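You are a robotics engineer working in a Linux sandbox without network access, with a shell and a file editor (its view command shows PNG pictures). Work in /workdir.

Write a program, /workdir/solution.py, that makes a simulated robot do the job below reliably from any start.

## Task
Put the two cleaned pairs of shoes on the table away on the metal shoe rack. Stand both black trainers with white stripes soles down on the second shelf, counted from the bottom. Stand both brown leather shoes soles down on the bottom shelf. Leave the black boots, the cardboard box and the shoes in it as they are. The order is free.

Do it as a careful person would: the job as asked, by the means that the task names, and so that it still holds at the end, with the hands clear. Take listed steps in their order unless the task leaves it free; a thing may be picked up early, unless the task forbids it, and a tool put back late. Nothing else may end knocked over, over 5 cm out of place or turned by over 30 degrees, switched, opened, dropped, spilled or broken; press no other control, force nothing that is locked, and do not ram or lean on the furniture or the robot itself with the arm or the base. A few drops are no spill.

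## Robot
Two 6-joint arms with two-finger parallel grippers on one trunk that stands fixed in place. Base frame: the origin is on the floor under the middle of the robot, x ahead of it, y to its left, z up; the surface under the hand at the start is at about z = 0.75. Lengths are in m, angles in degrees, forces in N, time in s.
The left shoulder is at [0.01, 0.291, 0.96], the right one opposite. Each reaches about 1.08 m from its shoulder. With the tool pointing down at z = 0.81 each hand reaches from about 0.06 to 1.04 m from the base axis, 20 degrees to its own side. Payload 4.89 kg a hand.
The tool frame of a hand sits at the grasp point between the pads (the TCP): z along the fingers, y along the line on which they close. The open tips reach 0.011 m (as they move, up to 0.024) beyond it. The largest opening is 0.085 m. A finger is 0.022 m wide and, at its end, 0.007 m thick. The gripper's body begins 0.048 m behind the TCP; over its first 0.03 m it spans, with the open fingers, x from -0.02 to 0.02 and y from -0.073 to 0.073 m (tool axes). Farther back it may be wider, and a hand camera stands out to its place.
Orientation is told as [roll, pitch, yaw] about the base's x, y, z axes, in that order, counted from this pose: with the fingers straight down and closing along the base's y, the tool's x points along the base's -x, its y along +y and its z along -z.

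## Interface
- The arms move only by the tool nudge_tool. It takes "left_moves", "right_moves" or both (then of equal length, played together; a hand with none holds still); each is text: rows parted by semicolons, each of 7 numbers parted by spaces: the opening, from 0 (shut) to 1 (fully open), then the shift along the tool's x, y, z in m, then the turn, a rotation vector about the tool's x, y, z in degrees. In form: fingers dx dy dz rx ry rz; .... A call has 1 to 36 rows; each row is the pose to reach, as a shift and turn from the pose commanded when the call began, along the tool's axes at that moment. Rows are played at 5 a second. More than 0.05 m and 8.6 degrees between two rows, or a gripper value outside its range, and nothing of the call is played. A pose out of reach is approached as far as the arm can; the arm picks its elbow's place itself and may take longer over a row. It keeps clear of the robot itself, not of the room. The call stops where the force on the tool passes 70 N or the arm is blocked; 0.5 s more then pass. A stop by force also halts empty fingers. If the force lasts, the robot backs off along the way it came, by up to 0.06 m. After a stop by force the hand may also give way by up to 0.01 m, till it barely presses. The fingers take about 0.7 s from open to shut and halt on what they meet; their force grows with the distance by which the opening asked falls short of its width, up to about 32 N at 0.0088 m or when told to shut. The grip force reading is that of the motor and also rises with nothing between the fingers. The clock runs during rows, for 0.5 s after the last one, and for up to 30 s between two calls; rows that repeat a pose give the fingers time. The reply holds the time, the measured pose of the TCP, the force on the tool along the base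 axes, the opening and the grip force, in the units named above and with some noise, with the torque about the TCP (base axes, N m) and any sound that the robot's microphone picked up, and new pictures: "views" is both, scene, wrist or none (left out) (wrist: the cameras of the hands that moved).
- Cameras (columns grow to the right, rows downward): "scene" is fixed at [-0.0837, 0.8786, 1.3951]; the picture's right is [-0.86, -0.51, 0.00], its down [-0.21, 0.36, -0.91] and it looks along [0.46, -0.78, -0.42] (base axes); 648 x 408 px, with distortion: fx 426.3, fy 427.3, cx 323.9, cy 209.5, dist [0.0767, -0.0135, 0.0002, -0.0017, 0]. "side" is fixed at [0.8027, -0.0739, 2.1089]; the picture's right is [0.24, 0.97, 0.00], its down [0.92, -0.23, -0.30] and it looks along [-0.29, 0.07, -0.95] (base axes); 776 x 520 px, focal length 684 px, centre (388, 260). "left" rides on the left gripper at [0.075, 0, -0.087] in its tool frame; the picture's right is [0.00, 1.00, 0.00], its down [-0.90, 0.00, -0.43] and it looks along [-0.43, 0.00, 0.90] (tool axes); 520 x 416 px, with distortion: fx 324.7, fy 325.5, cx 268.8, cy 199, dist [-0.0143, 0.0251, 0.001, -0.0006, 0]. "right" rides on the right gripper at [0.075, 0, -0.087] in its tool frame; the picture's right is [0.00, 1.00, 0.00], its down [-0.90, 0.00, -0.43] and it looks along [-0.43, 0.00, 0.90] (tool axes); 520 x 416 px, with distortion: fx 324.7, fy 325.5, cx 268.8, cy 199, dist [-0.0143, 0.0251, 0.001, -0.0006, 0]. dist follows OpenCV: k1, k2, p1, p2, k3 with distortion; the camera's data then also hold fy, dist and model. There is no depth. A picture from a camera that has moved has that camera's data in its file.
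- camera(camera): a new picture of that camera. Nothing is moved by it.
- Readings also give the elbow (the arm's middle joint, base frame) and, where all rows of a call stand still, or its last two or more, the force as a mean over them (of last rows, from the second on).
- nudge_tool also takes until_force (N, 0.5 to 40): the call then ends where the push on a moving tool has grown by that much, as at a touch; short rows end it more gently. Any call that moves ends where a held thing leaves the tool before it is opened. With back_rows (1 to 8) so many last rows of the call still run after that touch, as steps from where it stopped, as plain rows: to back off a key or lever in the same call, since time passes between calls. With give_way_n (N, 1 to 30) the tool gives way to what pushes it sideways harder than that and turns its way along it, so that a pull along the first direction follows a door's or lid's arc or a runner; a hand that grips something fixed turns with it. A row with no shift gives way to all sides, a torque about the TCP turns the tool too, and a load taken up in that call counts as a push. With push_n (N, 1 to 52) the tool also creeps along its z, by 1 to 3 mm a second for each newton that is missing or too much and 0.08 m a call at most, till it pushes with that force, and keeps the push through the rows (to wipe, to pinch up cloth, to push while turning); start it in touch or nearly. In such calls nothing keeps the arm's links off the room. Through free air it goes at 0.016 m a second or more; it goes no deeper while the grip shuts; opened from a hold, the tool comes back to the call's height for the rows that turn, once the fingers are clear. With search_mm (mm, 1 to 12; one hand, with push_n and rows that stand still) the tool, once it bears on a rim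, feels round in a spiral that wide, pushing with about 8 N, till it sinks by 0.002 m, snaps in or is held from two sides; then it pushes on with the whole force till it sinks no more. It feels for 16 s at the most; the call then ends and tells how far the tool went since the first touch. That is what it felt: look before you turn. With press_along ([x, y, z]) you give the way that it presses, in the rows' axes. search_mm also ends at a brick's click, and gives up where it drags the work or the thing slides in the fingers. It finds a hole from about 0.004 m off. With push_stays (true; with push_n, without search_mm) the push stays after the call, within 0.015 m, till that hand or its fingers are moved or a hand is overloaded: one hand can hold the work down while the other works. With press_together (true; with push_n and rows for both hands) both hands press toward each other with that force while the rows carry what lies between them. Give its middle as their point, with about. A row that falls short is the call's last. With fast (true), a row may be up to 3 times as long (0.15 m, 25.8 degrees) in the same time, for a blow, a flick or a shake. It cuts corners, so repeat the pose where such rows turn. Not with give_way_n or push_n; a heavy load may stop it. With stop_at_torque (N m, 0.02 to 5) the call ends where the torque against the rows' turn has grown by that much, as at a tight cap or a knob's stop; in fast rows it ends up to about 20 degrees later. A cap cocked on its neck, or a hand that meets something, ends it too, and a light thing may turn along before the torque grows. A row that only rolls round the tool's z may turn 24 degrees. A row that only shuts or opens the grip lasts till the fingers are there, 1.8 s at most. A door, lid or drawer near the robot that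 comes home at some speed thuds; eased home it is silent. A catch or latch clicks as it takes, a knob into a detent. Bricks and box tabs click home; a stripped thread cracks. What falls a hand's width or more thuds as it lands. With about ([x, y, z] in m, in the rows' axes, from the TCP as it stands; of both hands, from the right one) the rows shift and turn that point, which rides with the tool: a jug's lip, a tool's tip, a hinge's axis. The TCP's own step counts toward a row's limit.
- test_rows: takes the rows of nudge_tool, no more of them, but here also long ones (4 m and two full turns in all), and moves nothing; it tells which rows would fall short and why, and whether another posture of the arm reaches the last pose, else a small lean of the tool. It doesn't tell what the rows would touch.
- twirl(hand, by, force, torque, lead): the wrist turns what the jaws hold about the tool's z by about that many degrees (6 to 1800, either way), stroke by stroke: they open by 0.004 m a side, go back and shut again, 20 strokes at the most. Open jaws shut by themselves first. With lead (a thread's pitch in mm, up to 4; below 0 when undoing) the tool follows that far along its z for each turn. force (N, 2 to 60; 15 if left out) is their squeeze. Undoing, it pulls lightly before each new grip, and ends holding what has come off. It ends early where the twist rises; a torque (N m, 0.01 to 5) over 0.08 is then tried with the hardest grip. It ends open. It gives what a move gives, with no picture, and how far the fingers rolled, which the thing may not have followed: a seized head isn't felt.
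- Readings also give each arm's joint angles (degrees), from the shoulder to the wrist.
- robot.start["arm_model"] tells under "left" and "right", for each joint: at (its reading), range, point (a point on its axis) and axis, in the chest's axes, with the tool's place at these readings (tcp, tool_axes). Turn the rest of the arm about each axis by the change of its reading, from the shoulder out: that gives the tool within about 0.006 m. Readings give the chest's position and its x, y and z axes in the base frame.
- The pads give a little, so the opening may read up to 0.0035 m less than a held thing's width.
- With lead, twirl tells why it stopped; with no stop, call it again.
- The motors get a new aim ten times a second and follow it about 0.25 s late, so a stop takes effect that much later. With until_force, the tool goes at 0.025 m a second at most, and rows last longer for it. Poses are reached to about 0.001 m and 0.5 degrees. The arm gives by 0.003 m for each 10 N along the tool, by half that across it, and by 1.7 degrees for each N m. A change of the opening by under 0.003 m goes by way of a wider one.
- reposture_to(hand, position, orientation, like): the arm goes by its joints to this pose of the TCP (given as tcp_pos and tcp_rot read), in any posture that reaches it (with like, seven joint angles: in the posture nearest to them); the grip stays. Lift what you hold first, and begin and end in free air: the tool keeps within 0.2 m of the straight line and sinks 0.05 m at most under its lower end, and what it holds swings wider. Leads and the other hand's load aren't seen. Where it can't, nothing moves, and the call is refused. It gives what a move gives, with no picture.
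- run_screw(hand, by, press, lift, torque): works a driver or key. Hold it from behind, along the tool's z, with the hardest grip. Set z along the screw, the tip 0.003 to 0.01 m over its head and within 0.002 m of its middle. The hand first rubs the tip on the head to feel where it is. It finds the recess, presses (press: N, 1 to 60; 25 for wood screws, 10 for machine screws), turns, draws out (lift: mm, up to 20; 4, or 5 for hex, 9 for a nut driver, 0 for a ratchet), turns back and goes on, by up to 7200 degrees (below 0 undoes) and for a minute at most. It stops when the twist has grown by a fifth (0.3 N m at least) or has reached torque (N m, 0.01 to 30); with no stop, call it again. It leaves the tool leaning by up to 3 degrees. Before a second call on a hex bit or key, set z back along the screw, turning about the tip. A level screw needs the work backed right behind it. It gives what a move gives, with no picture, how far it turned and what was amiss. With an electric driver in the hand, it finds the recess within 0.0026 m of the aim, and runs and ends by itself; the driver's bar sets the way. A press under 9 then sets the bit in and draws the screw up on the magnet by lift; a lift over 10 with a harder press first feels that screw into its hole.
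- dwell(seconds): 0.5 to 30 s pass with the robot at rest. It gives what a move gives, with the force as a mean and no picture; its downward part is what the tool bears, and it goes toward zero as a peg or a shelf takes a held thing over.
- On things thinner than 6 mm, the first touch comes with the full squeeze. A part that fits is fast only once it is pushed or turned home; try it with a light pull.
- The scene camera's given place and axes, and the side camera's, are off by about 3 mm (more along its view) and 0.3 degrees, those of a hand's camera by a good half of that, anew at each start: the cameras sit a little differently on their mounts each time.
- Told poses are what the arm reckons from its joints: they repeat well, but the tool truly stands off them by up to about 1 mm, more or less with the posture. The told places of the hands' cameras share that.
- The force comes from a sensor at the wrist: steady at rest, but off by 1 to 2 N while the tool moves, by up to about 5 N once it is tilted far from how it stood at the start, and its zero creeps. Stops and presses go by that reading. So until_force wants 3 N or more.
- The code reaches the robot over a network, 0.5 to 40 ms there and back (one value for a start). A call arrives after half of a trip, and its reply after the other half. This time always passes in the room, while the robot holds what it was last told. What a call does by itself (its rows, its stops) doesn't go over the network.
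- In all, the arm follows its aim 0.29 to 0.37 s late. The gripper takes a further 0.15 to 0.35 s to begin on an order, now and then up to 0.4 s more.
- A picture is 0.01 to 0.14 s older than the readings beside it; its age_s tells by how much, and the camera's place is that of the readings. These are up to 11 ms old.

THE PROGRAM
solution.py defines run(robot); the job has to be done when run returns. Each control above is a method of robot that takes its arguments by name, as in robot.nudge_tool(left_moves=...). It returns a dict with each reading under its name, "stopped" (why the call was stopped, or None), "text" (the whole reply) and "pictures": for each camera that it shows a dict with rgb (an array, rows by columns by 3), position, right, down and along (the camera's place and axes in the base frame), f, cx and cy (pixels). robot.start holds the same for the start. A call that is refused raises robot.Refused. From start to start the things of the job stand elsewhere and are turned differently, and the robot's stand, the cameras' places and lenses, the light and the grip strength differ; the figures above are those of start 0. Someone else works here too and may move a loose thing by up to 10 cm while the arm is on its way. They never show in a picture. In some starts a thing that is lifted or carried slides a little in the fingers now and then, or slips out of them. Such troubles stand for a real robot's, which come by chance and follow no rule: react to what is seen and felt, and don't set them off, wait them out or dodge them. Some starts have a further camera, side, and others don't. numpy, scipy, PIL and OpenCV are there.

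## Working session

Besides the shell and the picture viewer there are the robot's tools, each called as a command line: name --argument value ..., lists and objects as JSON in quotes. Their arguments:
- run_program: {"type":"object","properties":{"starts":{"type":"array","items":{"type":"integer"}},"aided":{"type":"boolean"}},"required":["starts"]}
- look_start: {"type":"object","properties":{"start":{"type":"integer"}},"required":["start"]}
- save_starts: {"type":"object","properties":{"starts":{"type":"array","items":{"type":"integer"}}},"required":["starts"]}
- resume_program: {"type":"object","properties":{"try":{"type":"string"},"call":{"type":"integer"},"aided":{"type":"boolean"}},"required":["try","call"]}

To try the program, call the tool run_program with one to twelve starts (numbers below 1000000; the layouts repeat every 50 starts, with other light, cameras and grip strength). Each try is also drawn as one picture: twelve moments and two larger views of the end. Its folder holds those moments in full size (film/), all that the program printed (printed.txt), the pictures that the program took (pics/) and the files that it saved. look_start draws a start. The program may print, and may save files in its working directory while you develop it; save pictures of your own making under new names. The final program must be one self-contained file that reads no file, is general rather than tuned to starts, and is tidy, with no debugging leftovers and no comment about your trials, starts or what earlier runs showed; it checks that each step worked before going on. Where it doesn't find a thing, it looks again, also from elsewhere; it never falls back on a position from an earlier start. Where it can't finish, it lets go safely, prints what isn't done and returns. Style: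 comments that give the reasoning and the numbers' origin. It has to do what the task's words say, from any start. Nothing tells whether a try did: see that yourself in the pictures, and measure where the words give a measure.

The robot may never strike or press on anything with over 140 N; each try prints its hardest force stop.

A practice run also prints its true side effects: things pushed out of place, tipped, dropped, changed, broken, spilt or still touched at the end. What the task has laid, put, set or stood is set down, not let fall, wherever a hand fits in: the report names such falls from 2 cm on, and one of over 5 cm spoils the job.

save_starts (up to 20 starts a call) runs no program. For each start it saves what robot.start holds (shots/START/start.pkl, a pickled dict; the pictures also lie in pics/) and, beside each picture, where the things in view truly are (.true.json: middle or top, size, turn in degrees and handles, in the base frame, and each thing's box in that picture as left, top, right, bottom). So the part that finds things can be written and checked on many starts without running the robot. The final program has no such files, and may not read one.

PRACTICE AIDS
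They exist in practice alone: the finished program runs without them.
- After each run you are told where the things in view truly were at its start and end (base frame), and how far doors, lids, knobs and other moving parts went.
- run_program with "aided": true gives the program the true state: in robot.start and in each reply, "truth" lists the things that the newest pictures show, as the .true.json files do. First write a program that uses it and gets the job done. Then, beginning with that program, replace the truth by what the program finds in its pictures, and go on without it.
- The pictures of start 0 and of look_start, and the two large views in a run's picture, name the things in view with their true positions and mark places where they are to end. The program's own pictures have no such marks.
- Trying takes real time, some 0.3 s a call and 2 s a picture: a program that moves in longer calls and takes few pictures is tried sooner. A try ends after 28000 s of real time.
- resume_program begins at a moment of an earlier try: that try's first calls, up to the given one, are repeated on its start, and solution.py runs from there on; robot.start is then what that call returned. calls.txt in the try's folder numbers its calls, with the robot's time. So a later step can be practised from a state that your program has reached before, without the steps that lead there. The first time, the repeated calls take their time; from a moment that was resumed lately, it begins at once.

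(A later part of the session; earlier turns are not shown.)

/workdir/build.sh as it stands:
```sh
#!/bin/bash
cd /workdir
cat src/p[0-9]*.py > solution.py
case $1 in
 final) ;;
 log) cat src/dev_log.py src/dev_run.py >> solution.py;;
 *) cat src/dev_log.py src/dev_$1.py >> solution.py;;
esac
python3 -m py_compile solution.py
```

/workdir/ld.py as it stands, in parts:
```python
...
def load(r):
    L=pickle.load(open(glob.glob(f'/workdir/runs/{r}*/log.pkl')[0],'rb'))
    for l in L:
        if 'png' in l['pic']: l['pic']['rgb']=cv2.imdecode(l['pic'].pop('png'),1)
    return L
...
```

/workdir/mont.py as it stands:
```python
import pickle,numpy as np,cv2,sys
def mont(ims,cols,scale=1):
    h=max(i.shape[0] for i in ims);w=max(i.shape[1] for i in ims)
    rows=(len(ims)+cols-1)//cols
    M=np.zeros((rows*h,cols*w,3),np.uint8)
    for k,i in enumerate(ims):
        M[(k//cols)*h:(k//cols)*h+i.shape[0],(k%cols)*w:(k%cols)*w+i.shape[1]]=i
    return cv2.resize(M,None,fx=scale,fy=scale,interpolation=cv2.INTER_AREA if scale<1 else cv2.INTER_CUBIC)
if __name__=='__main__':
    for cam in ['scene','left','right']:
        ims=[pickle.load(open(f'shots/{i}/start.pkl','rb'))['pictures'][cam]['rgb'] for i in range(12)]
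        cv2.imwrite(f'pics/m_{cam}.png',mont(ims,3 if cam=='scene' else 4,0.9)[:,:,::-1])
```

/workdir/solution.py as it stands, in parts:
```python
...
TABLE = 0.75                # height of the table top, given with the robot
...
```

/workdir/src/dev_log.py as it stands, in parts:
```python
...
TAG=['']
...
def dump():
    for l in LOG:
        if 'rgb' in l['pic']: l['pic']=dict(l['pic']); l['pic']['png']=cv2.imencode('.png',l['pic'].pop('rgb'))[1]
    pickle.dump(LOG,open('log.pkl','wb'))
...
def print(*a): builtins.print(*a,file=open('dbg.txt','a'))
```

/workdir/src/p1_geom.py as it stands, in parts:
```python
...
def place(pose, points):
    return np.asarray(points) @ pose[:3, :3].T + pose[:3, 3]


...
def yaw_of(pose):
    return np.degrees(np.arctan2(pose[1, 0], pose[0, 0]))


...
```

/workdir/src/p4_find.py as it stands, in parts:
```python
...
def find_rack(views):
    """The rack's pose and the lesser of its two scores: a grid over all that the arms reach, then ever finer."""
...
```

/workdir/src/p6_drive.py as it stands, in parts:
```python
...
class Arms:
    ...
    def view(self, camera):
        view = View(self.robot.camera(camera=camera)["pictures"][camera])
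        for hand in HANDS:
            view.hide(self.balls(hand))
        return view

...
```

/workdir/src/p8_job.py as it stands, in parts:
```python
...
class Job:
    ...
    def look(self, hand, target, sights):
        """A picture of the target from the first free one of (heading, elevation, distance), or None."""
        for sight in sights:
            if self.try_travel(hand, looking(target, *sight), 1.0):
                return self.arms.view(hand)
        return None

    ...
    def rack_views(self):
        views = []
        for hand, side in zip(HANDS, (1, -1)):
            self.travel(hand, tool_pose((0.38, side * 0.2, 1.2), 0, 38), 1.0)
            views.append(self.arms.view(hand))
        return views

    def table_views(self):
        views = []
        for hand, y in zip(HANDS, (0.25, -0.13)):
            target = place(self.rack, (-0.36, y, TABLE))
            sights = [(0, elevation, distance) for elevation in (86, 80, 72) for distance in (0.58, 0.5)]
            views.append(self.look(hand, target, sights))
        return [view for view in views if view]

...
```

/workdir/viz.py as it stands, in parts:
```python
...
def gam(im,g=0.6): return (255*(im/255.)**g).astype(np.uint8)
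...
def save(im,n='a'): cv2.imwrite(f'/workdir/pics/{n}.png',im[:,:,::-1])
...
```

```bash
cd /workdir && cat src/p8_job.py src/dev_aided.py src/dev_log.py ld.py plantest.py dbg.py t.py t2.py; ls runs
```

```text
# --------------------------------------------------------------------------
# The job
# --------------------------------------------------------------------------

class Job:
    def __init__(self, robot):
        self.arms = Arms(robot)
        # Until the rack is found, keep off all the room that it could take up.
        self.rack = shift(x=0.76)
        self.shoes = []
        self.failed = []

    # ---- getting about

    def space(self, hand, without=None):
        return Space(hand, self.rack, [shoe for shoe in self.shoes if shoe is not without],
                     self.arms.balls(OTHER[hand]), self.arms.opening[hand])

    def try_travel(self, hand, goal, opening=None):
        """Take the empty hand to the goal if there is a free way."""
        space = self.space(hand)
        space.opening = max(space.opening, opening or 0)
        legs = space.route(self.arms.pose(hand), goal)
        if legs is None:
            return False
        self.arms.opening[hand] = space.opening if opening is None else opening
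        self.arms.follow(hand, [leg for leg in legs if leg.extent() @ (1, 0.001) > 0.004])
        return True

    def travel(self, hand, goal, opening=None):
        if not self.try_travel(hand, goal, opening):
            raise Setback(f"there is no free way for the {hand} hand")

    def park(self, hand):
        self.travel(hand, PARKED[hand], 1.0)

    def look(self, hand, target, sights):
        """A picture of the target from the first free one of (heading, elevation, distance), or None."""
        for sight in sights:
            if self.try_travel(hand, looking(target, *sight), 1.0):
                return self.arms.view(hand)
        return None

    # ---- looking

    def rack_views(self):
        views = []
        for hand, side in zip(HANDS, (1, -1)):
            self.travel(hand, tool_pose((0.38, side * 0.2, 1.2), 0, 38), 1.0)
            views.append(self.arms.view(hand))
        return views

    def table_views(self):
        views = []
        for hand, y in zip(HANDS, (0.25, -0.13)):
            target = place(self.rack, (-0.36, y, TABLE))
            sights = [(0, elevation, distance) for elevation in (86, 80, 72) for distance in (0.58, 0.5)]
            views.append(self.look(hand, target, sights))
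        return [view for view in views if view]

    def look_at_load(self, plan, shoe):
        side = 1 if plan.hand == "right" else -1
        sights = [(-side * heading, elevation, distance) for distance in (0.38, 0.46)
                  for elevation in (40, 55, 70) for heading in (75, 55, 35)]
        return self.look(OTHER[plan.hand], shoe.middle, sights)

    # ---- moving one shoe

    def pick(self, plan):
        hand, arms = plan.hand, self.arms
        self.park(OTHER[hand])
        self.travel(hand, backed(plan.shoe.pose @ plan.grip), PINCH_OPENING)
        self.check_place(plan)
        tool = plan.shoe.pose @ plan.grip
        arms.move(hand, backed(tool, 0.075))
        short = arms.feel(hand, tool, 6, step=0.005)
        print("short", round(short, 4), arms.readings["stopped"] is not None)
        if short > 0.014:
            arms.move(hand, backed(tool), step=0.02)
            raise Setback("the fingers met something above the collar")
        if arms.readings["stopped"]:
            arms.move(hand, backed(arms.pose(hand), 0.003))
        grip = inverse(plan.shoe.pose) @ arms.pose(hand)
        self.empty = arms.wrench(hand)
        arms.set_fingers(hand, 0.0)
        print("width", arms.width(hand))
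        if not 0.004 < arms.width(hand) < 0.02:
            arms.set_fingers(hand, PINCH_OPENING)
            arms.move(hand, backed(tool), step=0.02)
            raise Setback("the fingers didn't close on the collar")
        return grip

    def carry(self, plan, grip, goal):
        hand, arms = plan.hand, self.arms
        legs = self.space(hand, plan.shoe).route(arms.pose(hand), goal, load_balls(plan.shoe.shape, inverse(grip)))
        if legs is None:
            raise Setback("there is no free way for the shoe")
        arms.follow(hand, legs, step=0.035, angle=6.5)

    def set_down(self, plan, grip):
        hand, arms = plan.hand, self.arms
        short = arms.feel(hand, shift(z=-0.015) @ plan.goal @ grip, 7, step=0.002)
        print("down at", round(short - 0.015, 4), arms.readings[hand + "_contact_force"])
        self.note(plan, grip, "down")
        arms.set_fingers(hand, PINCH_OPENING)
        arms.move(hand, backed(arms.pose(hand)), step=0.02)
        plan.shoe.pose = plan.goal

    def move_shoe(self, plan):
        hand, arms, shoe = plan.hand, self.arms, plan.shoe
        planner = Planner(self.rack, self.shoes)
        grip = self.pick(plan)
        self.note(plan, grip, "closed")
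        raised = planner.clear_above(hand, shoe, shoe.pose, plan.grip)
        rise = 0.1 if raised is None else raised[2, 3] - (shoe.pose @ plan.grip)[2, 3]
        arms.move(hand, shift(z=rise) @ arms.pose(hand), step=0.025)
        self.note(plan, grip, "lifted")
        if plan.on_rack:
            depth, y = (inverse(self.rack) @ plan.goal)[:2, 3]
            entry, nearly, above = insertion(self.rack, shoe.shape, depth, y)
            self.carry(plan, grip, entry @ grip)
            self.note(plan, grip, "entry")
            for pose in (nearly, above):
                short = arms.feel(hand, pose @ grip, 9, step=0.007 if pose is nearly else 0.004)
                print("in", round(short, 4))
                if short > 0.012:
                    raise Setback("the shoe caught on the rack")
        else:
            above = planner.clear_above(hand, shoe, plan.goal, plan.grip)
            self.carry(plan, grip, above @ inverse(plan.grip) @ grip)
            self.note(plan, grip, "above")
            arms.move(hand, shift(z=0.025) @ plan.goal @ grip, step=0.02)
        self.set_down(plan, grip)
        self.note(plan, grip, "released")
        if plan.on_rack:
            self.push_home(hand, shoe)

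    def push_home(self, hand, shoe):
        arms = self.arms
        heel = place(inverse(self.rack) @ shoe.pose, (-shoe.shape.length / 2, 0, 0))
        # At this pitch the fingertips reach 20 mm ahead of the TCP and meet the heel just above its sole.
        start, end = (self.rack @ tool_pose((x - 0.02, heel[1], SHELF_OF[shoe.kind] + 0.04), 0, 42)
                      for x in (heel[0] - 0.03, SHELF_FRONT))
        if heel[0] < SHELF_FRONT - 0.008 and self.try_travel(hand, start, 0.25):
            print("push", round(arms.feel(hand, end, 12), 4))
            arms.move(hand, backed(shift(x=-0.02) @ end, 0.02))
            shoe.pose = shift(SHELF_FRONT - heel[0]) @ shoe.pose

    def do(self):
        self.locate_rack()
        self.survey()
        for _ in range(14):
            plan = Planner(self.rack, self.shoes).next_plan(self.failed)
            if plan is None:
                break
            print("plan", plan.hand, plan.shoe.kind, plan.shoe.pose[:2, 3].round(3), round(yaw_of(plan.shoe.pose)),
                  plan.grip[:2, 3], plan.on_rack, (inverse(self.rack) @ plan.goal)[:2, 3].round(3),
                  round(yaw_of(plan.goal)), self.arms.readings["time"])
            try:
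                self.move_shoe(plan)
            except Setback as setback:
                print("setback:", setback)
                self.failed.append(plan)
                if self.arms.opening[plan.hand] == 0:
                    if self.arms.width(plan.hand) > 0.003:
                        return
                    self.arms.move(plan.hand, backed(self.arms.pose(plan.hand)))
                self.park(plan.hand)
                self.survey()
        for hand in HANDS:
            self.park(hand)


KIND={'black trainer':'trainer','leather shoe':'leather'}
def true_shoes(truth):
    return [(Shoe(SHAPES[KIND[t['name']],1],standing(t['centre'][0],t['centre'][1],t['centre'][2]-t['size'][2]/2,t['yaw'])),t) for t in truth if t['name'] in KIND]
def show(t):
    L,W,H=t['size']; T=np.radians(t['tilt']); e=t['foot_top_z'][1]-t['foot_top_z'][0]-H*np.cos(T)
    a=np.linspace(0,np.pi/2 if t['tilt']>40 else np.arctan2(L,W),50); k=np.argmin(abs(L*np.sin(T)*np.sin(a)+W*np.sin(T)*np.cos(a)-e))
    return f"p{t['tilt']*np.sin(a[k]):.0f} r{t['tilt']*np.cos(a[k]):.0f}"
class Aided(Job):
    def locate_rack(self):
        TAG[0]='rack'; vs=self.rack_views()
        t=[t for v in vs for t in v.truth if t['name']=='bottom rack shelf'][0]
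        self.rack=shift(*t['top'][:2])
    def survey(self):
        TAG[0]='table'; vs=self.table_views(); TAG[0]='scene'; vs.append(self.arms.view('scene'))
        D={tuple(t['centre']):(s,t) for v in vs for s,t in true_shoes(v.truth)}
        for s,t in D.values():
            if t['tilt']>10: print('TILTED',t)
        self.shoes=[s for s,t in D.values() if t['tilt']<=10]
    def check_place(self,plan):
        TAG[0]='pre'; v=self.arms.view(plan.hand); TAG[0]='x'
        c=[s for s,t in true_shoes(v.truth or []) if s.kind==plan.shoe.kind and gap(s.pose,plan.shoe.pose)[0]<0.12] or [s for s,t in true_shoes(self.arms.view('scene').truth) if s.kind==plan.shoe.kind]
        s=min(c,key=lambda s:gap(s.pose,plan.shoe.pose)[0]); d,a=gap(s.pose,plan.shoe.pose)
        if d>0.015 or a>8: raise Setback(f'moved {d:.3f} {a:.0f}')
        plan.shoe.pose=s.pose
    def note(self,plan,grip,tag):
        h=plan.hand; f,m=self.arms.wrench(h); E=self.arms.pose(h)@inverse(grip) if tag!='released' else plan.goal
        TAG[0]=tag; vs=[self.arms.view(h)]; LOG[-1].update(expect=E,kind=plan.shoe.kind)
        if tag=='entry':
            TAG[0]='load'; v=self.look_at_load(plan,Shoe(plan.shoe.shape,E))
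            if v: vs.append(v); LOG[-1].update(expect=E,kind=plan.shoe.kind)
            else: print('no look')
        e=Shoe(plan.shoe.shape,E)
        def cands(): return [(s,t) for v in vs for s,t in true_shoes(v.truth) if s.kind==plan.shoe.kind and np.linalg.norm(t['centre']-e.middle)<0.08]
        if not cands():
            TAG[0]=tag+'_scene'; vs.append(self.arms.view('scene')); LOG[-1].update(expect=E,kind=plan.shoe.kind)
        txt=f'  {tag:8s} w{self.arms.width(h):.4f} g{self.arms.readings[h+"_grip_force"]} F{(f-self.empty[0]).round(1)} M{((m-self.empty[1])@E[:3,:3]).round(2)}'
        for s,t in cands()[:1]:
            txt+=f' d{((t["centre"]-e.middle)@E[:3,:3]*1000).round()} yaw{wrap(t["yaw"]-yaw_of(E)):.0f} {show(t)}'
            if tag=='released': plan.shoe.pose=s.pose
        print(txt)
        if tag!='released' and self.arms.width(h)<0.003: raise Setback('LOST')
def run(robot):
    try: Aided(robot).do()
    finally: dump()
import pickle, time, os
LOG=[]
_view=Arms.view
TAG=['']
def _logged(self,camera):
    r=self.robot.camera(camera=camera)
    LOG.append(dict(tag=TAG[0],cam=camera,pic=r['pictures'][camera],truth=r.get('truth'),read={k:v for k,v in self.readings.items() if k not in('pictures','truth','arm_model')}))
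    view=View(r['pictures'][camera])
    for hand in HANDS: view.hide(self.balls(hand))
    view.truth=r.get('truth')
    return view
Arms.view=_logged
def dump():
    for l in LOG:
        if 'rgb' in l['pic']: l['pic']=dict(l['pic']); l['pic']['png']=cv2.imencode('.png',l['pic'].pop('rgb'))[1]
    pickle.dump(LOG,open('log.pkl','wb'))
import builtins
def print(*a): builtins.print(*a,file=open('dbg.txt','a'))
import glob,json,pickle
for _f in sorted(glob.glob('/workdir/src/p[0-9]*.py')): exec(compile(open(_f).read(),_f,'exec'),globals())
from viz import save,mont,gam,load,rect
def truth(i):
    T={}
    for f in glob.glob(f'/workdir/shots/{i}/pics/*.true.json'):
        for t in json.load(open(f))['things']: T[(t['name'],tuple(t.get('centre',t.get('top'))))]=t
    return list(T.values())
def overlay(v,items,scale=2,crop=True,g=0.6):
    im=cv2.resize(gam(v.rgb,g),None,fx=scale,fy=scale,interpolation=cv2.INTER_CUBIC)
    import copy; w=copy.copy(v); w.focal=v.focal*scale; w.centre=(v.centre+0.5)*scale-0.5; w.size=im.shape[:2]
    allm=np.zeros(w.size,bool)
    for sh,pose in items:
        idx=w.render(sh,pose); lab=np.where(idx>=0,sh.parts[idx],0); allm|=idx>=0
        e=(lab!=np.roll(lab,1,0))|(lab!=np.roll(lab,1,1)); im[e]=im[e]*0.4+np.array([0,150,0])
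    if crop and allm.any():
        ys,xs=np.nonzero(allm); cy,cx=(ys.min()+ys.max())//2,(xs.min()+xs.max())//2; n=max(np.ptp(ys),np.ptp(xs))+40
        im=cv2.resize(cv2.getRectSubPix(im,(int(n),int(n)),(float(cx),float(cy))),(480,480),interpolation=cv2.INTER_AREA)
    return im
def load(r):
    L=pickle.load(open(glob.glob(f'/workdir/runs/{r}*/log.pkl')[0],'rb'))
    for l in L:
        if 'png' in l['pic']: l['pic']['rgb']=cv2.imdecode(l['pic'].pop('png'),1)
    return L
def mkview(l):
    class R: start=l['read']
    a=Arms(R); v=View(l['pic'])
    for h in HANDS: v.hide(a.balls(h))
    return v
KIND={'black trainer':'trainer','leather shoe':'leather'}
def true_shoes(truth):
    return [(Shoe(SHAPES[KIND[t['name']],1],standing(t['centre'][0],t['centre'][1],t['centre'][2]-t['size'][2]/2+(0.003 if 'trainer' in t['name'] and 0 else 0),t['yaw'])),t) for t in truth or [] if t['name'] in KIND]
def true_rack(L): return shift(*[t for l in L for t in l['truth'] if t['name']=='bottom rack shelf'][0]['top'][:2])
RUNS=['008_start0','008_start1']+[f'009_start{i}' for i in range(2,8)]
from ld import *
import time,sys
for i in range(int(sys.argv[1]),30,2):
    T=truth(i); rack=shift(*[t for t in T if 'top' in t][0]['top'][:2])
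    shoes=[Shoe(SHAPES[KIND[t['name']],1],standing(*t['centre'][:2],TABLE,t['yaw'])) for t in T if t['name'] in KIND]
    out=[];t0=time.time()
    for k in range(12):
        p=Planner(rack,shoes).next_plan()
        if not p: break
        g=inverse(rack)@p.goal
        out.append(f'{p.shoe.kind[0]}{yaw_of(p.shoe.pose):.0f}{p.hand[0].upper()}'+(f'>[{g[0,3]*1000:.0f},{g[1,3]*100:.0f}]' if p.on_rack else f'~{yaw_of(g):.0f}'))
        p.shoe.pose=p.goal if not p.on_rack else shift(-.15+p.shoe.shape.length/2-g[0,3])@p.goal
    print(i,'OK ' if all(is_put_away(rack,s) for s in shoes) else 'BAD',f'{time.time()-t0:.0f}s',' '.join(out),flush=True)
from ld import *
def why(sp,poses,load=None):
    poses=np.reshape(poses,(-1,4,4)); j,arm=posture(sp.hand,poses)
    bad=~((j>JOINT_RANGE[:,0])&(j<JOINT_RANGE[:,1]))
    if bad.any(): return f'joint {j[bad.any(1)][0].round()}'
    held=hand_balls(sp.opening)+(0,0,0,HAND_MARGIN); nh=len(held)
    hb=held if load is None else np.vstack([held,load]); held=carried(poses,hb)
    mv=np.concatenate([arm[:,3:]+(0,0,0,ARM_MARGIN),held],1); na=arm.shape[1]-3
    res=[]
    def nm(k): return f'arm{k+3}' if k<na else ('hand' if k-na<nh else 'load')+str(hb[k-na,:3].round(3))
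    for name,pose,B in [('F',sp.rack,FURNITURE),('S',np.eye(4),STAND)]+[(s.kind,s.pose,s.shape.boxes) for s in sp.shoes]:
        for i in range(len(B)):
            d=box_distance(mv[:,:,None],pose,B[i:i+1]).min(0); res.append((round(d.min(),3),f'{name}{i}',nm(d.argmin())))
    res.append((round(ball_distance(held,arm[:,:INNER_ARM]).min()-0.015,3),'self',''))
    res.append((round(ball_distance(mv,sp.other_arm[None]).min()-0.025,3),'other',''))
    return [f'{a} {b} {c}' for a,b,c in sorted(res)[:2]]
def world(i):
    T=truth(i); rack=shift(*[t for t in T if 'top' in t][0]['top'][:2])
    return rack,[Shoe(SHAPES[KIND[t['name']],1],standing(*t['centre'][:2],TABLE,t['yaw'])) for t in T if t['name'] in KIND]
from ld import *
rng=np.random.default_rng(1)
res={'l':[],'t':[]}
for r in RUNS:
    L=load(r); out=[]
    for l in L:
        if l['tag']!='pre': continue
        v=mkview(l); h=l['cam']; tcp=np.array(l['read'][h+'_tcp_pos']); T=[s for s,t in true_shoes(l['truth'])]
        s=min(T,key=lambda s:np.linalg.norm(place(s.pose,(-.1,0,.1))-tcp)); s.pose[2,3]=TABLE
        p0=s.pose@standing(*rng.normal(0,.002,2),0,rng.normal(0,.7))
        F=[fit_shoe([v],Shoe(SHAPES[s.kind,f],p0),0.004) for f in(1,-1)]; f=max(F,key=lambda s:s.match)
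        d=place(inverse(s.pose)@f.pose,(-.08,0,0))-(-.08,0,0)
        W=[fit_shoe([v],Shoe(f.shape,s.pose@standing(*(unit(rng.normal(0,1,2))*rng.uniform(.02,.1)),0,rng.normal(0,10))),0.004).match for k in range(12)]
        res[s.kind[0]].append((f.match,W))
        if s.kind=='leather': out.append(f'{s.kind[0]}{f.match:.2f}({max(W):.2f}):{d[0]*1000:.0f},{d[1]*1000:.0f}/{wrap(yaw_of(f.pose)-yaw_of(s.pose)):.0f}')
    print(r[-1],*out)
for k,x in res.items(): print(k,np.percentile([a for a,b in x],[0,10,50]).round(2),np.percentile([b for a,b in x],[50,90,97,100]).round(2))
ims=[]
for r,k in (('008_start0',4),('009_start2',2),('009_start4',1),('009_start7',2)):
    L=load(r); l=[l for l in L if l['tag']=='pre'][k]; v=mkview(l);h=l['cam']; tcp=np.array(l['read'][h+'_tcp_pos']); T=[s for s,t in true_shoes(l['truth'])]
    s=min(T,key=lambda s:np.linalg.norm(place(s.pose,(-.1,0,.1))-tcp)); ims.append(overlay(v,[(SHAPES[s.kind,-1],s.pose)]))
save(mont(ims,4))
from ld import *
import sys
def desc(E,p,sh):
    D=inverse(E)@p; c=np.array([0,0,sh.height/2]); d=(place(D,c)-c)*1000; a=Rotation.from_matrix(D[:3,:3]).as_rotvec(degrees=True)
    return f'{d.round().astype(int)} {a.round().astype(int)}'
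for r in RUNS[:1]+RUNS[3:4]:
    L=load(r)
    for i,l in enumerate(L):
        if l['tag'] not in('closed','lifted','entry','load','down'): continue
        if i>44: break
        E=l['expect']; vs=[mkview(l)]+([mkview(L[i-1])] if l['tag']=='load' else [])
        F=[fit_shoe(vs,Shoe(SHAPES[l['kind'],f],E),0.015,IN_AIR) for f in(1,-1)]; f=max(F,key=lambda s:s.match)
        c=[t for s,t in true_shoes(l['truth']) if np.linalg.norm(t['centre']-f.middle)<.09]
        H=c[0]['size'][2] if c else 0
        tr=f"{((c[0]['centre']-place(E,(0,0,H/2)))@E[:3,:3]*1000).round().astype(int)} yaw{wrap(c[0]['yaw']-yaw_of(E)):.0f} tilt{c[0]['tilt']}" if c else ''
        print(r[-1],l['kind'][0],f"{l['tag']:7s}",f'{f.match:.2f}',desc(E,f.pose,f.shape),f'tilt{tilt_of(f.pose):.0f}','|',tr)
002_start1
004_start1
005_start1
006_start1
007_start1
008_start0
008_start1
009_start2
009_start3
009_start4
009_start5
009_start6
009_start7
```

View /workdir/runs/009_start3/film.png

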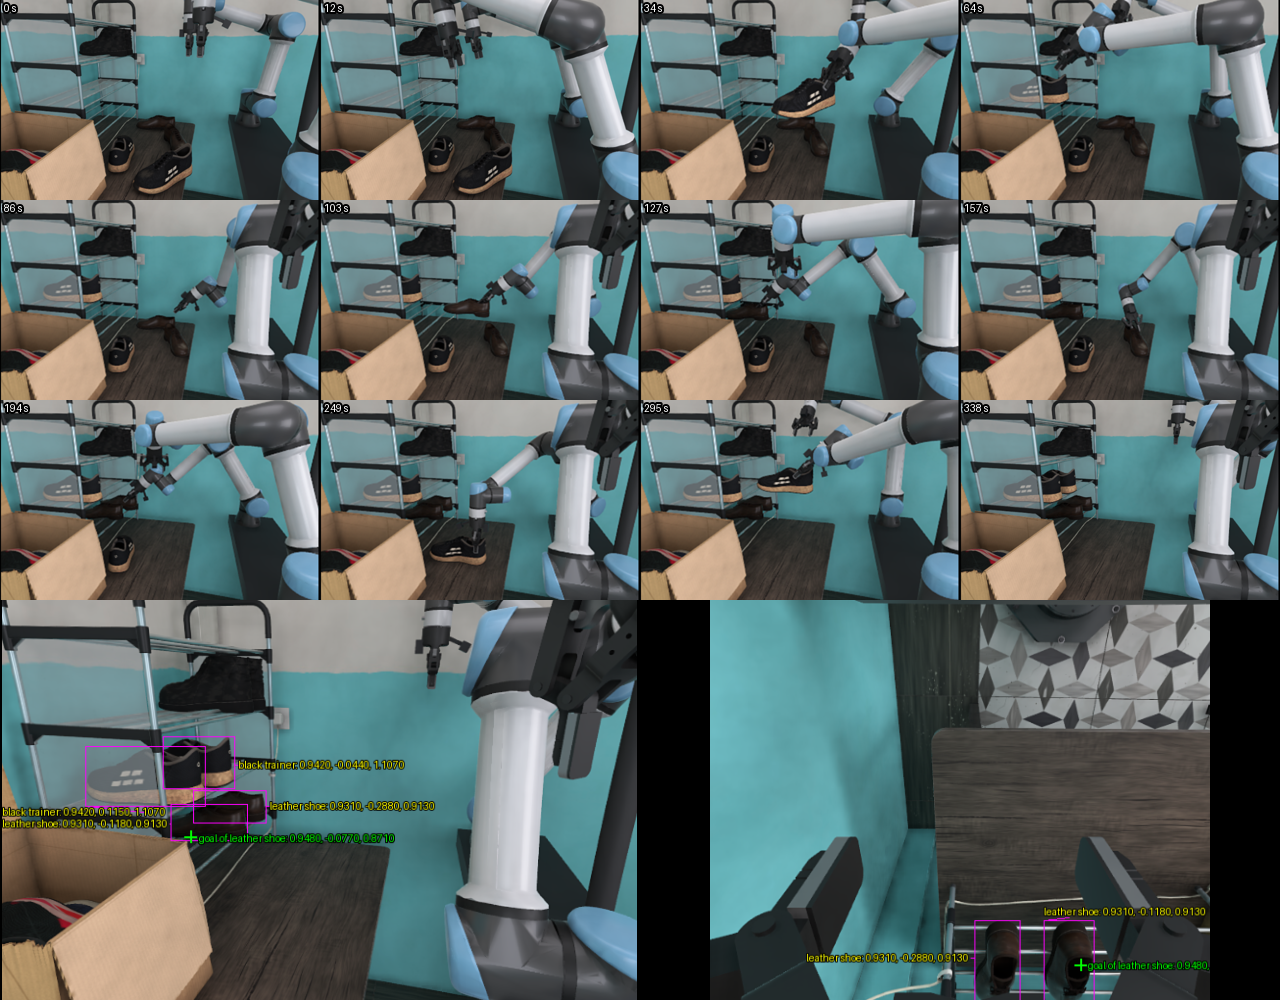

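```bash
cd /workdir && cat viz.py; cat runs/009_start3/printed.txt | head -80; cat > t.py <<'E'
from ld import *
L=load('009_start3')
print([l['tag'] for l in L][:12])
ims=[cv2.resize(gam(l['pic']['rgb'],.7),(520,416)) for l in L if l['tag'] in('rack','table','scene','load')][:6]
save(mont(ims,3))
E
python3 t.py
```

```text
import numpy as np,cv2,pickle
from base import Rz
from mont import mont
def proj(pic,P):
    P=np.asarray(P,float); d=P-pic['position']
    z=d@pic['along']; x=d@pic['right']/z; y=d@pic['down']/z
    if 'dist' in pic:
        k1,k2,p1,p2,_=pic['dist']; r2=x*x+y*y; k=1+k1*r2+k2*r2*r2
        x,y=x*k+2*p1*x*y+p2*(r2+2*x*x), y*k+p1*(r2+2*y*y)+2*p2*x*y
    return np.stack([pic['f']*x+pic['cx'],pic.get('fy',pic['f'])*y+pic['cy']],-1)
def ray(pic,uv):
    K=np.array([[pic['f'],0,pic['cx']],[0,pic.get('fy',pic['f']),pic['cy']],[0,0,1]])
    x,y=cv2.undistortPoints(np.array([[uv]],float),K,np.array(pic.get('dist',np.zeros(5))))[0,0]
    d=pic['along']+x*pic['right']+y*pic['down']; return d/np.linalg.norm(d)
def tri(obs):
    A=np.zeros((3,3));b=np.zeros(3)
    for pic,uv in obs:
        d=ray(pic,uv);M=np.eye(3)-np.outer(d,d);A+=M;b+=M@pic['position']
    p=np.linalg.solve(A,b); return p,[np.round(proj(pic,p)-uv,1) for pic,uv in obs]
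def gam(im,g=0.6): return (255*(im/255.)**g).astype(np.uint8)
def rect(pic,o,u,v,ur,vr,res,step=0.02,g=0.6):
    us=np.arange(ur[0],ur[1],res); vs=np.arange(vr[1],vr[0],-res)
    P=np.array(o)+us[None,:,None]*np.array(u)+vs[:,None,None]*np.array(v)
    uv=proj(pic,P).astype(np.float32)
    im=gam(cv2.remap(pic['rgb'],uv[...,0],uv[...,1],cv2.INTER_CUBIC),g)
    ov=im.copy()
    for a in np.arange(np.ceil(ur[0]/step),ur[1]/step):
        c=int(round((a*step-ur[0])/res)); cv2.line(ov,(c,0),(c,im.shape[0]),(0,255,0),1)
    for a in np.arange(np.ceil(vr[0]/step),vr[1]/step):
        c=int(round((vr[1]-a*step)/res)); cv2.line(ov,(0,c),(im.shape[1],c),(0,255,0),1)
    im=cv2.addWeighted(im,0.7,ov,0.3,0)
    for a in np.arange(np.ceil(ur[0]/step),ur[1]/step):
        c=int(round((a*step-ur[0])/res)); cv2.putText(im,f'{a*step*100:.0f}',(c+1,11),0,0.4,(255,255,0),1)
    for a in np.arange(np.ceil(vr[0]/step),vr[1]/step):
        c=int(round((vr[1]-a*step)/res)); cv2.putText(im,f'{a*step*100:.0f}',(1,c-1),0,0.4,(255,255,0),1)
    return im
def save(im,n='a'): cv2.imwrite(f'/workdir/pics/{n}.png',im[:,:,::-1])
def load(r): return pickle.load(open(f'/workdir/runs/{r}/log.pkl','rb'))
plan left trainer [0.475 0.208] 50 [-0.072  0.028] True [-0.04   0.192] 0 11.9
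short 0.0006 False
width 0.012
  closed   w0.0120 g34.8 F[ 0.8 -1.2  1.6] M[ 0.11 -0.   -0.06] d[ 2.  0. -2.] yaw3 p0 r1
  lifted   w0.0120 g35.0 F[ 0.3  0.1 -3.6] M[ 0.11  0.2  -0.  ] d[ 1. -1. -5.] yaw3 p3 r3
  entry    w0.0120 g35.1 F[-2.4 -0.6 -3.4] M[ 0.14 -0.01 -0.01] d[ 0.  0. -4.] yaw3 p1 r2
in 0.0013
in 0.0003
down at 0.0026 [-1.0, -0.3, -1.0]
  down     w0.0120 g34.7 F[-2.8 -1.2  0. ] M[ 0.22 -0.18 -0.01] d[ 1.  2. -3.] yaw4 p1 r3
  released w0.0296 g0.1 F[-1.7 -1.   0.2] M[ 0.12 -0.13  0.03] d[ 0.  2. -3.] yaw2 p0 r0
push 0.0011
plan right leather [ 0.645 -0.302] 0 [-0.068 -0.026] True [-0.05  -0.042] 0 72.6
short 0.01 True
width 0.0091
  closed   w0.0088 g35.0 F[-1.8 -2.2  4.2] M[-0.28  0.15 -0.1 ] d[0. 3. 3.] yaw-1 p0 r5
  lifted   w0.0088 g34.5 F[-0.2  0.4 -3. ] M[-0.1   0.28 -0.04] d[1. 3. 3.] yaw-1 p0 r6
  entry    w0.0088 g35.1 F[-0.8  0.  -3.1] M[-0.08  0.22  0.01] d[0. 3. 3.] yaw-1 p3 r5
in 0.0004
in 0.0013
down at 0.0011 [0.3, 1.6, -0.7]
  down     w0.0088 g35.1 F[ 0.3  0.8 -0.5] M[-0.13  0.1   0.  ] d[-0.  2.  2.] yaw-1 p0 r6
  released w0.0291 g0.0 F[-0.7  0.1 -0.6] M[-0.02 -0.09 -0.01] d[-2.  3.  0.] yaw2 p0 r0
push 0.0002
plan right leather [ 0.475 -0.088] 121 [-0.068  0.026] True [-0.05  -0.204] 0 139.1
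short 0.0085 True
width 0.0096
  closed   w0.0096 g34.9 F[-2.3 -1.1  3.6] M[ 0.16 -0.1  -0.08] d[ 1. -2.  3.] yaw2 p0 r4
  lifted   w0.0096 g35.0 F[-1.  -0.4 -2.9] M[-0.02  0.31 -0.12] d[ 1. -2.  3.] yaw2 p0 r5
  entry    w0.0083 g35.0 F[-1.3  0.7 -2.8] M[-0.05  0.28 -0.27] d[ 2. -2. -3.] yaw1 p2 r6
in 0.0013
in 0.0014
down at 0.0063 [-0.5, 1.9, -0.6]
  down     w0.0083 g34.4 F[-0.3  1.3  0.5] M[-0.1  -0.22 -0.36] d[ 1. -3. -2.] yaw1 p1 r6
  released w0.0289 g0.0 F[-0.7  0.5  0. ] M[-0.1   0.01 -0.23] d[-1. -3.  0.] yaw-2 p0 r0
push 0.0006
plan right trainer [0.723 0.085] -76 [-0.105  0.028] False [-0.305  0.16 ] 0 210.2
short 0.0005 False
width 0.0104
  closed   w0.0104 g34.5 F[ 1.5 -0.8 -0.2] M[-0.05 -0.01  0.06] d[-2. -4. -3.] yaw-2 p0 r0
  lifted   w0.0104 g35.0 F[ 0.   0.9 -3.7] M[ 0.07  0.22 -0.04] d[-2. -4. -6.] yaw-2 p1 r2
  above    w0.0104 g34.1 F[ 0.5  0.5 -3.4] M[ 0.06  0.43 -0.01] d[-2. -5. -7.] yaw-2 p2 r3
down at -0.0001 [0.9, 0.6, -1.6]
  down     w0.0104 g34.6 F[-0.2  0.5  0.5] M[-0.02 -0.17 -0.03] d[-2. -5. -5.] yaw-2 p0 r0
  released w0.0289 g0.0 F[0.1 0.2 0.1] M[-0.02  0.03 -0.01] d[-2. -6. -3.] yaw-2 p0 r0
plan left trainer [0.641 0.077] -2 [-0.072  0.028] True [-0.04   0.029] 0 254.7
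short 0.0006 False
width 0.0099
  closed   w0.0099 g34.8 F[0.9 0.6 2.9] M[ 0.12  0.01 -0.2 ] d[ 2.  4. -1.] yaw3 p0 r3
  lifted   w0.0099 g34.3 F[-0.3  0.2 -3.3] M[ 0.07  0.18 -0.02] d[ 2.  4. -2.] yaw3 p0 r3
  entry    w0.0099 g34.7 F[-0.1  0.  -3.6] M[ 0.08  0.18 -0.  ] d[ 1.  5. -2.] yaw3 p2 r4
in 0.0019
in 0.0011
down at 0.0017 [-2.1, -0.1, 0.6]
  down     w0.0096 g35.3 F[-0.6 -0.1  0.1] M[ 0.14 -0.15 -0.04] d[ 4.  7. -3.] yaw4 p0 r2
  released w0.0289 g0.0 F[0.1 0.3 0. ] M[-0.02  0.02 -0.03] d[ 3.  5. -3.] yaw3 p0 r0
push 0.001
['rack', 'rack', 'table', 'table', 'scene', 'pre', 'closed', 'lifted', 'entry', 'load', 'down', 'released']
```

View /workdir/pics/a.png

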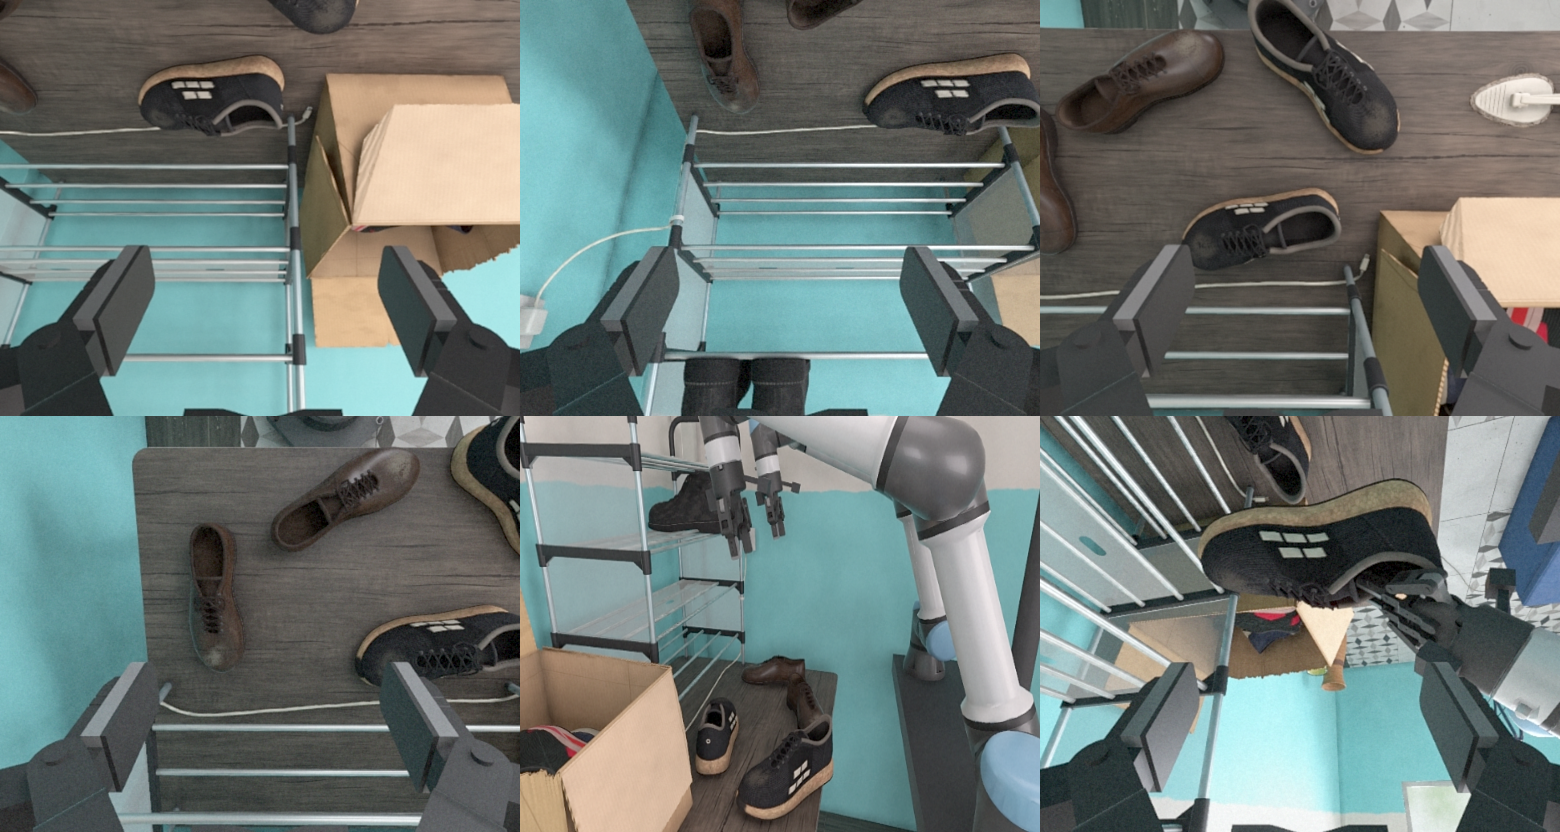

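```bash
cd /workdir && python3 - <<'E'
s=open('src/p8_job.py').read()
old=s[s.index("    def table_views(self):"):s.index("    def look_at_load")]
new='''    def table_views(self, elevations=(86, 80, 72)):
        """Four pictures from above that overlap, so that each shoe shows whole and from two sides."""
        views = []
        for hand, x, y in (("left", -0.45, 0.33), ("right", -0.45, -0.02), ("right", -0.33, -0.2), ("left", -0.31, 0.15)):
            sights = [(0, elevation, distance) for elevation in elevations for distance in (0.58, 0.5)]
            views.append(self.look(hand, place(self.rack, (x, y, TABLE)), sights))
        return [view for view in views if view]

'''
open('src/p8_job.py','w').write(s.replace(old,new))
E
cat > src/dev_survey.py <<'E'
def run(robot):
    try:
        j=Job(robot); TAG[0]='rack'; vs=j.rack_views(); j.rack,sc=find_rack(vs); print(j.rack[:2,3],yaw_of(j.rack),sc)
        TAG[0]='table'; vs=j.table_views(); print(len(vs), j.arms.readings['time'])
        TAG[0]='scene'; j.arms.view('scene')
    finally: dump()
E
./build.sh survey
```

```text
(no output)
```

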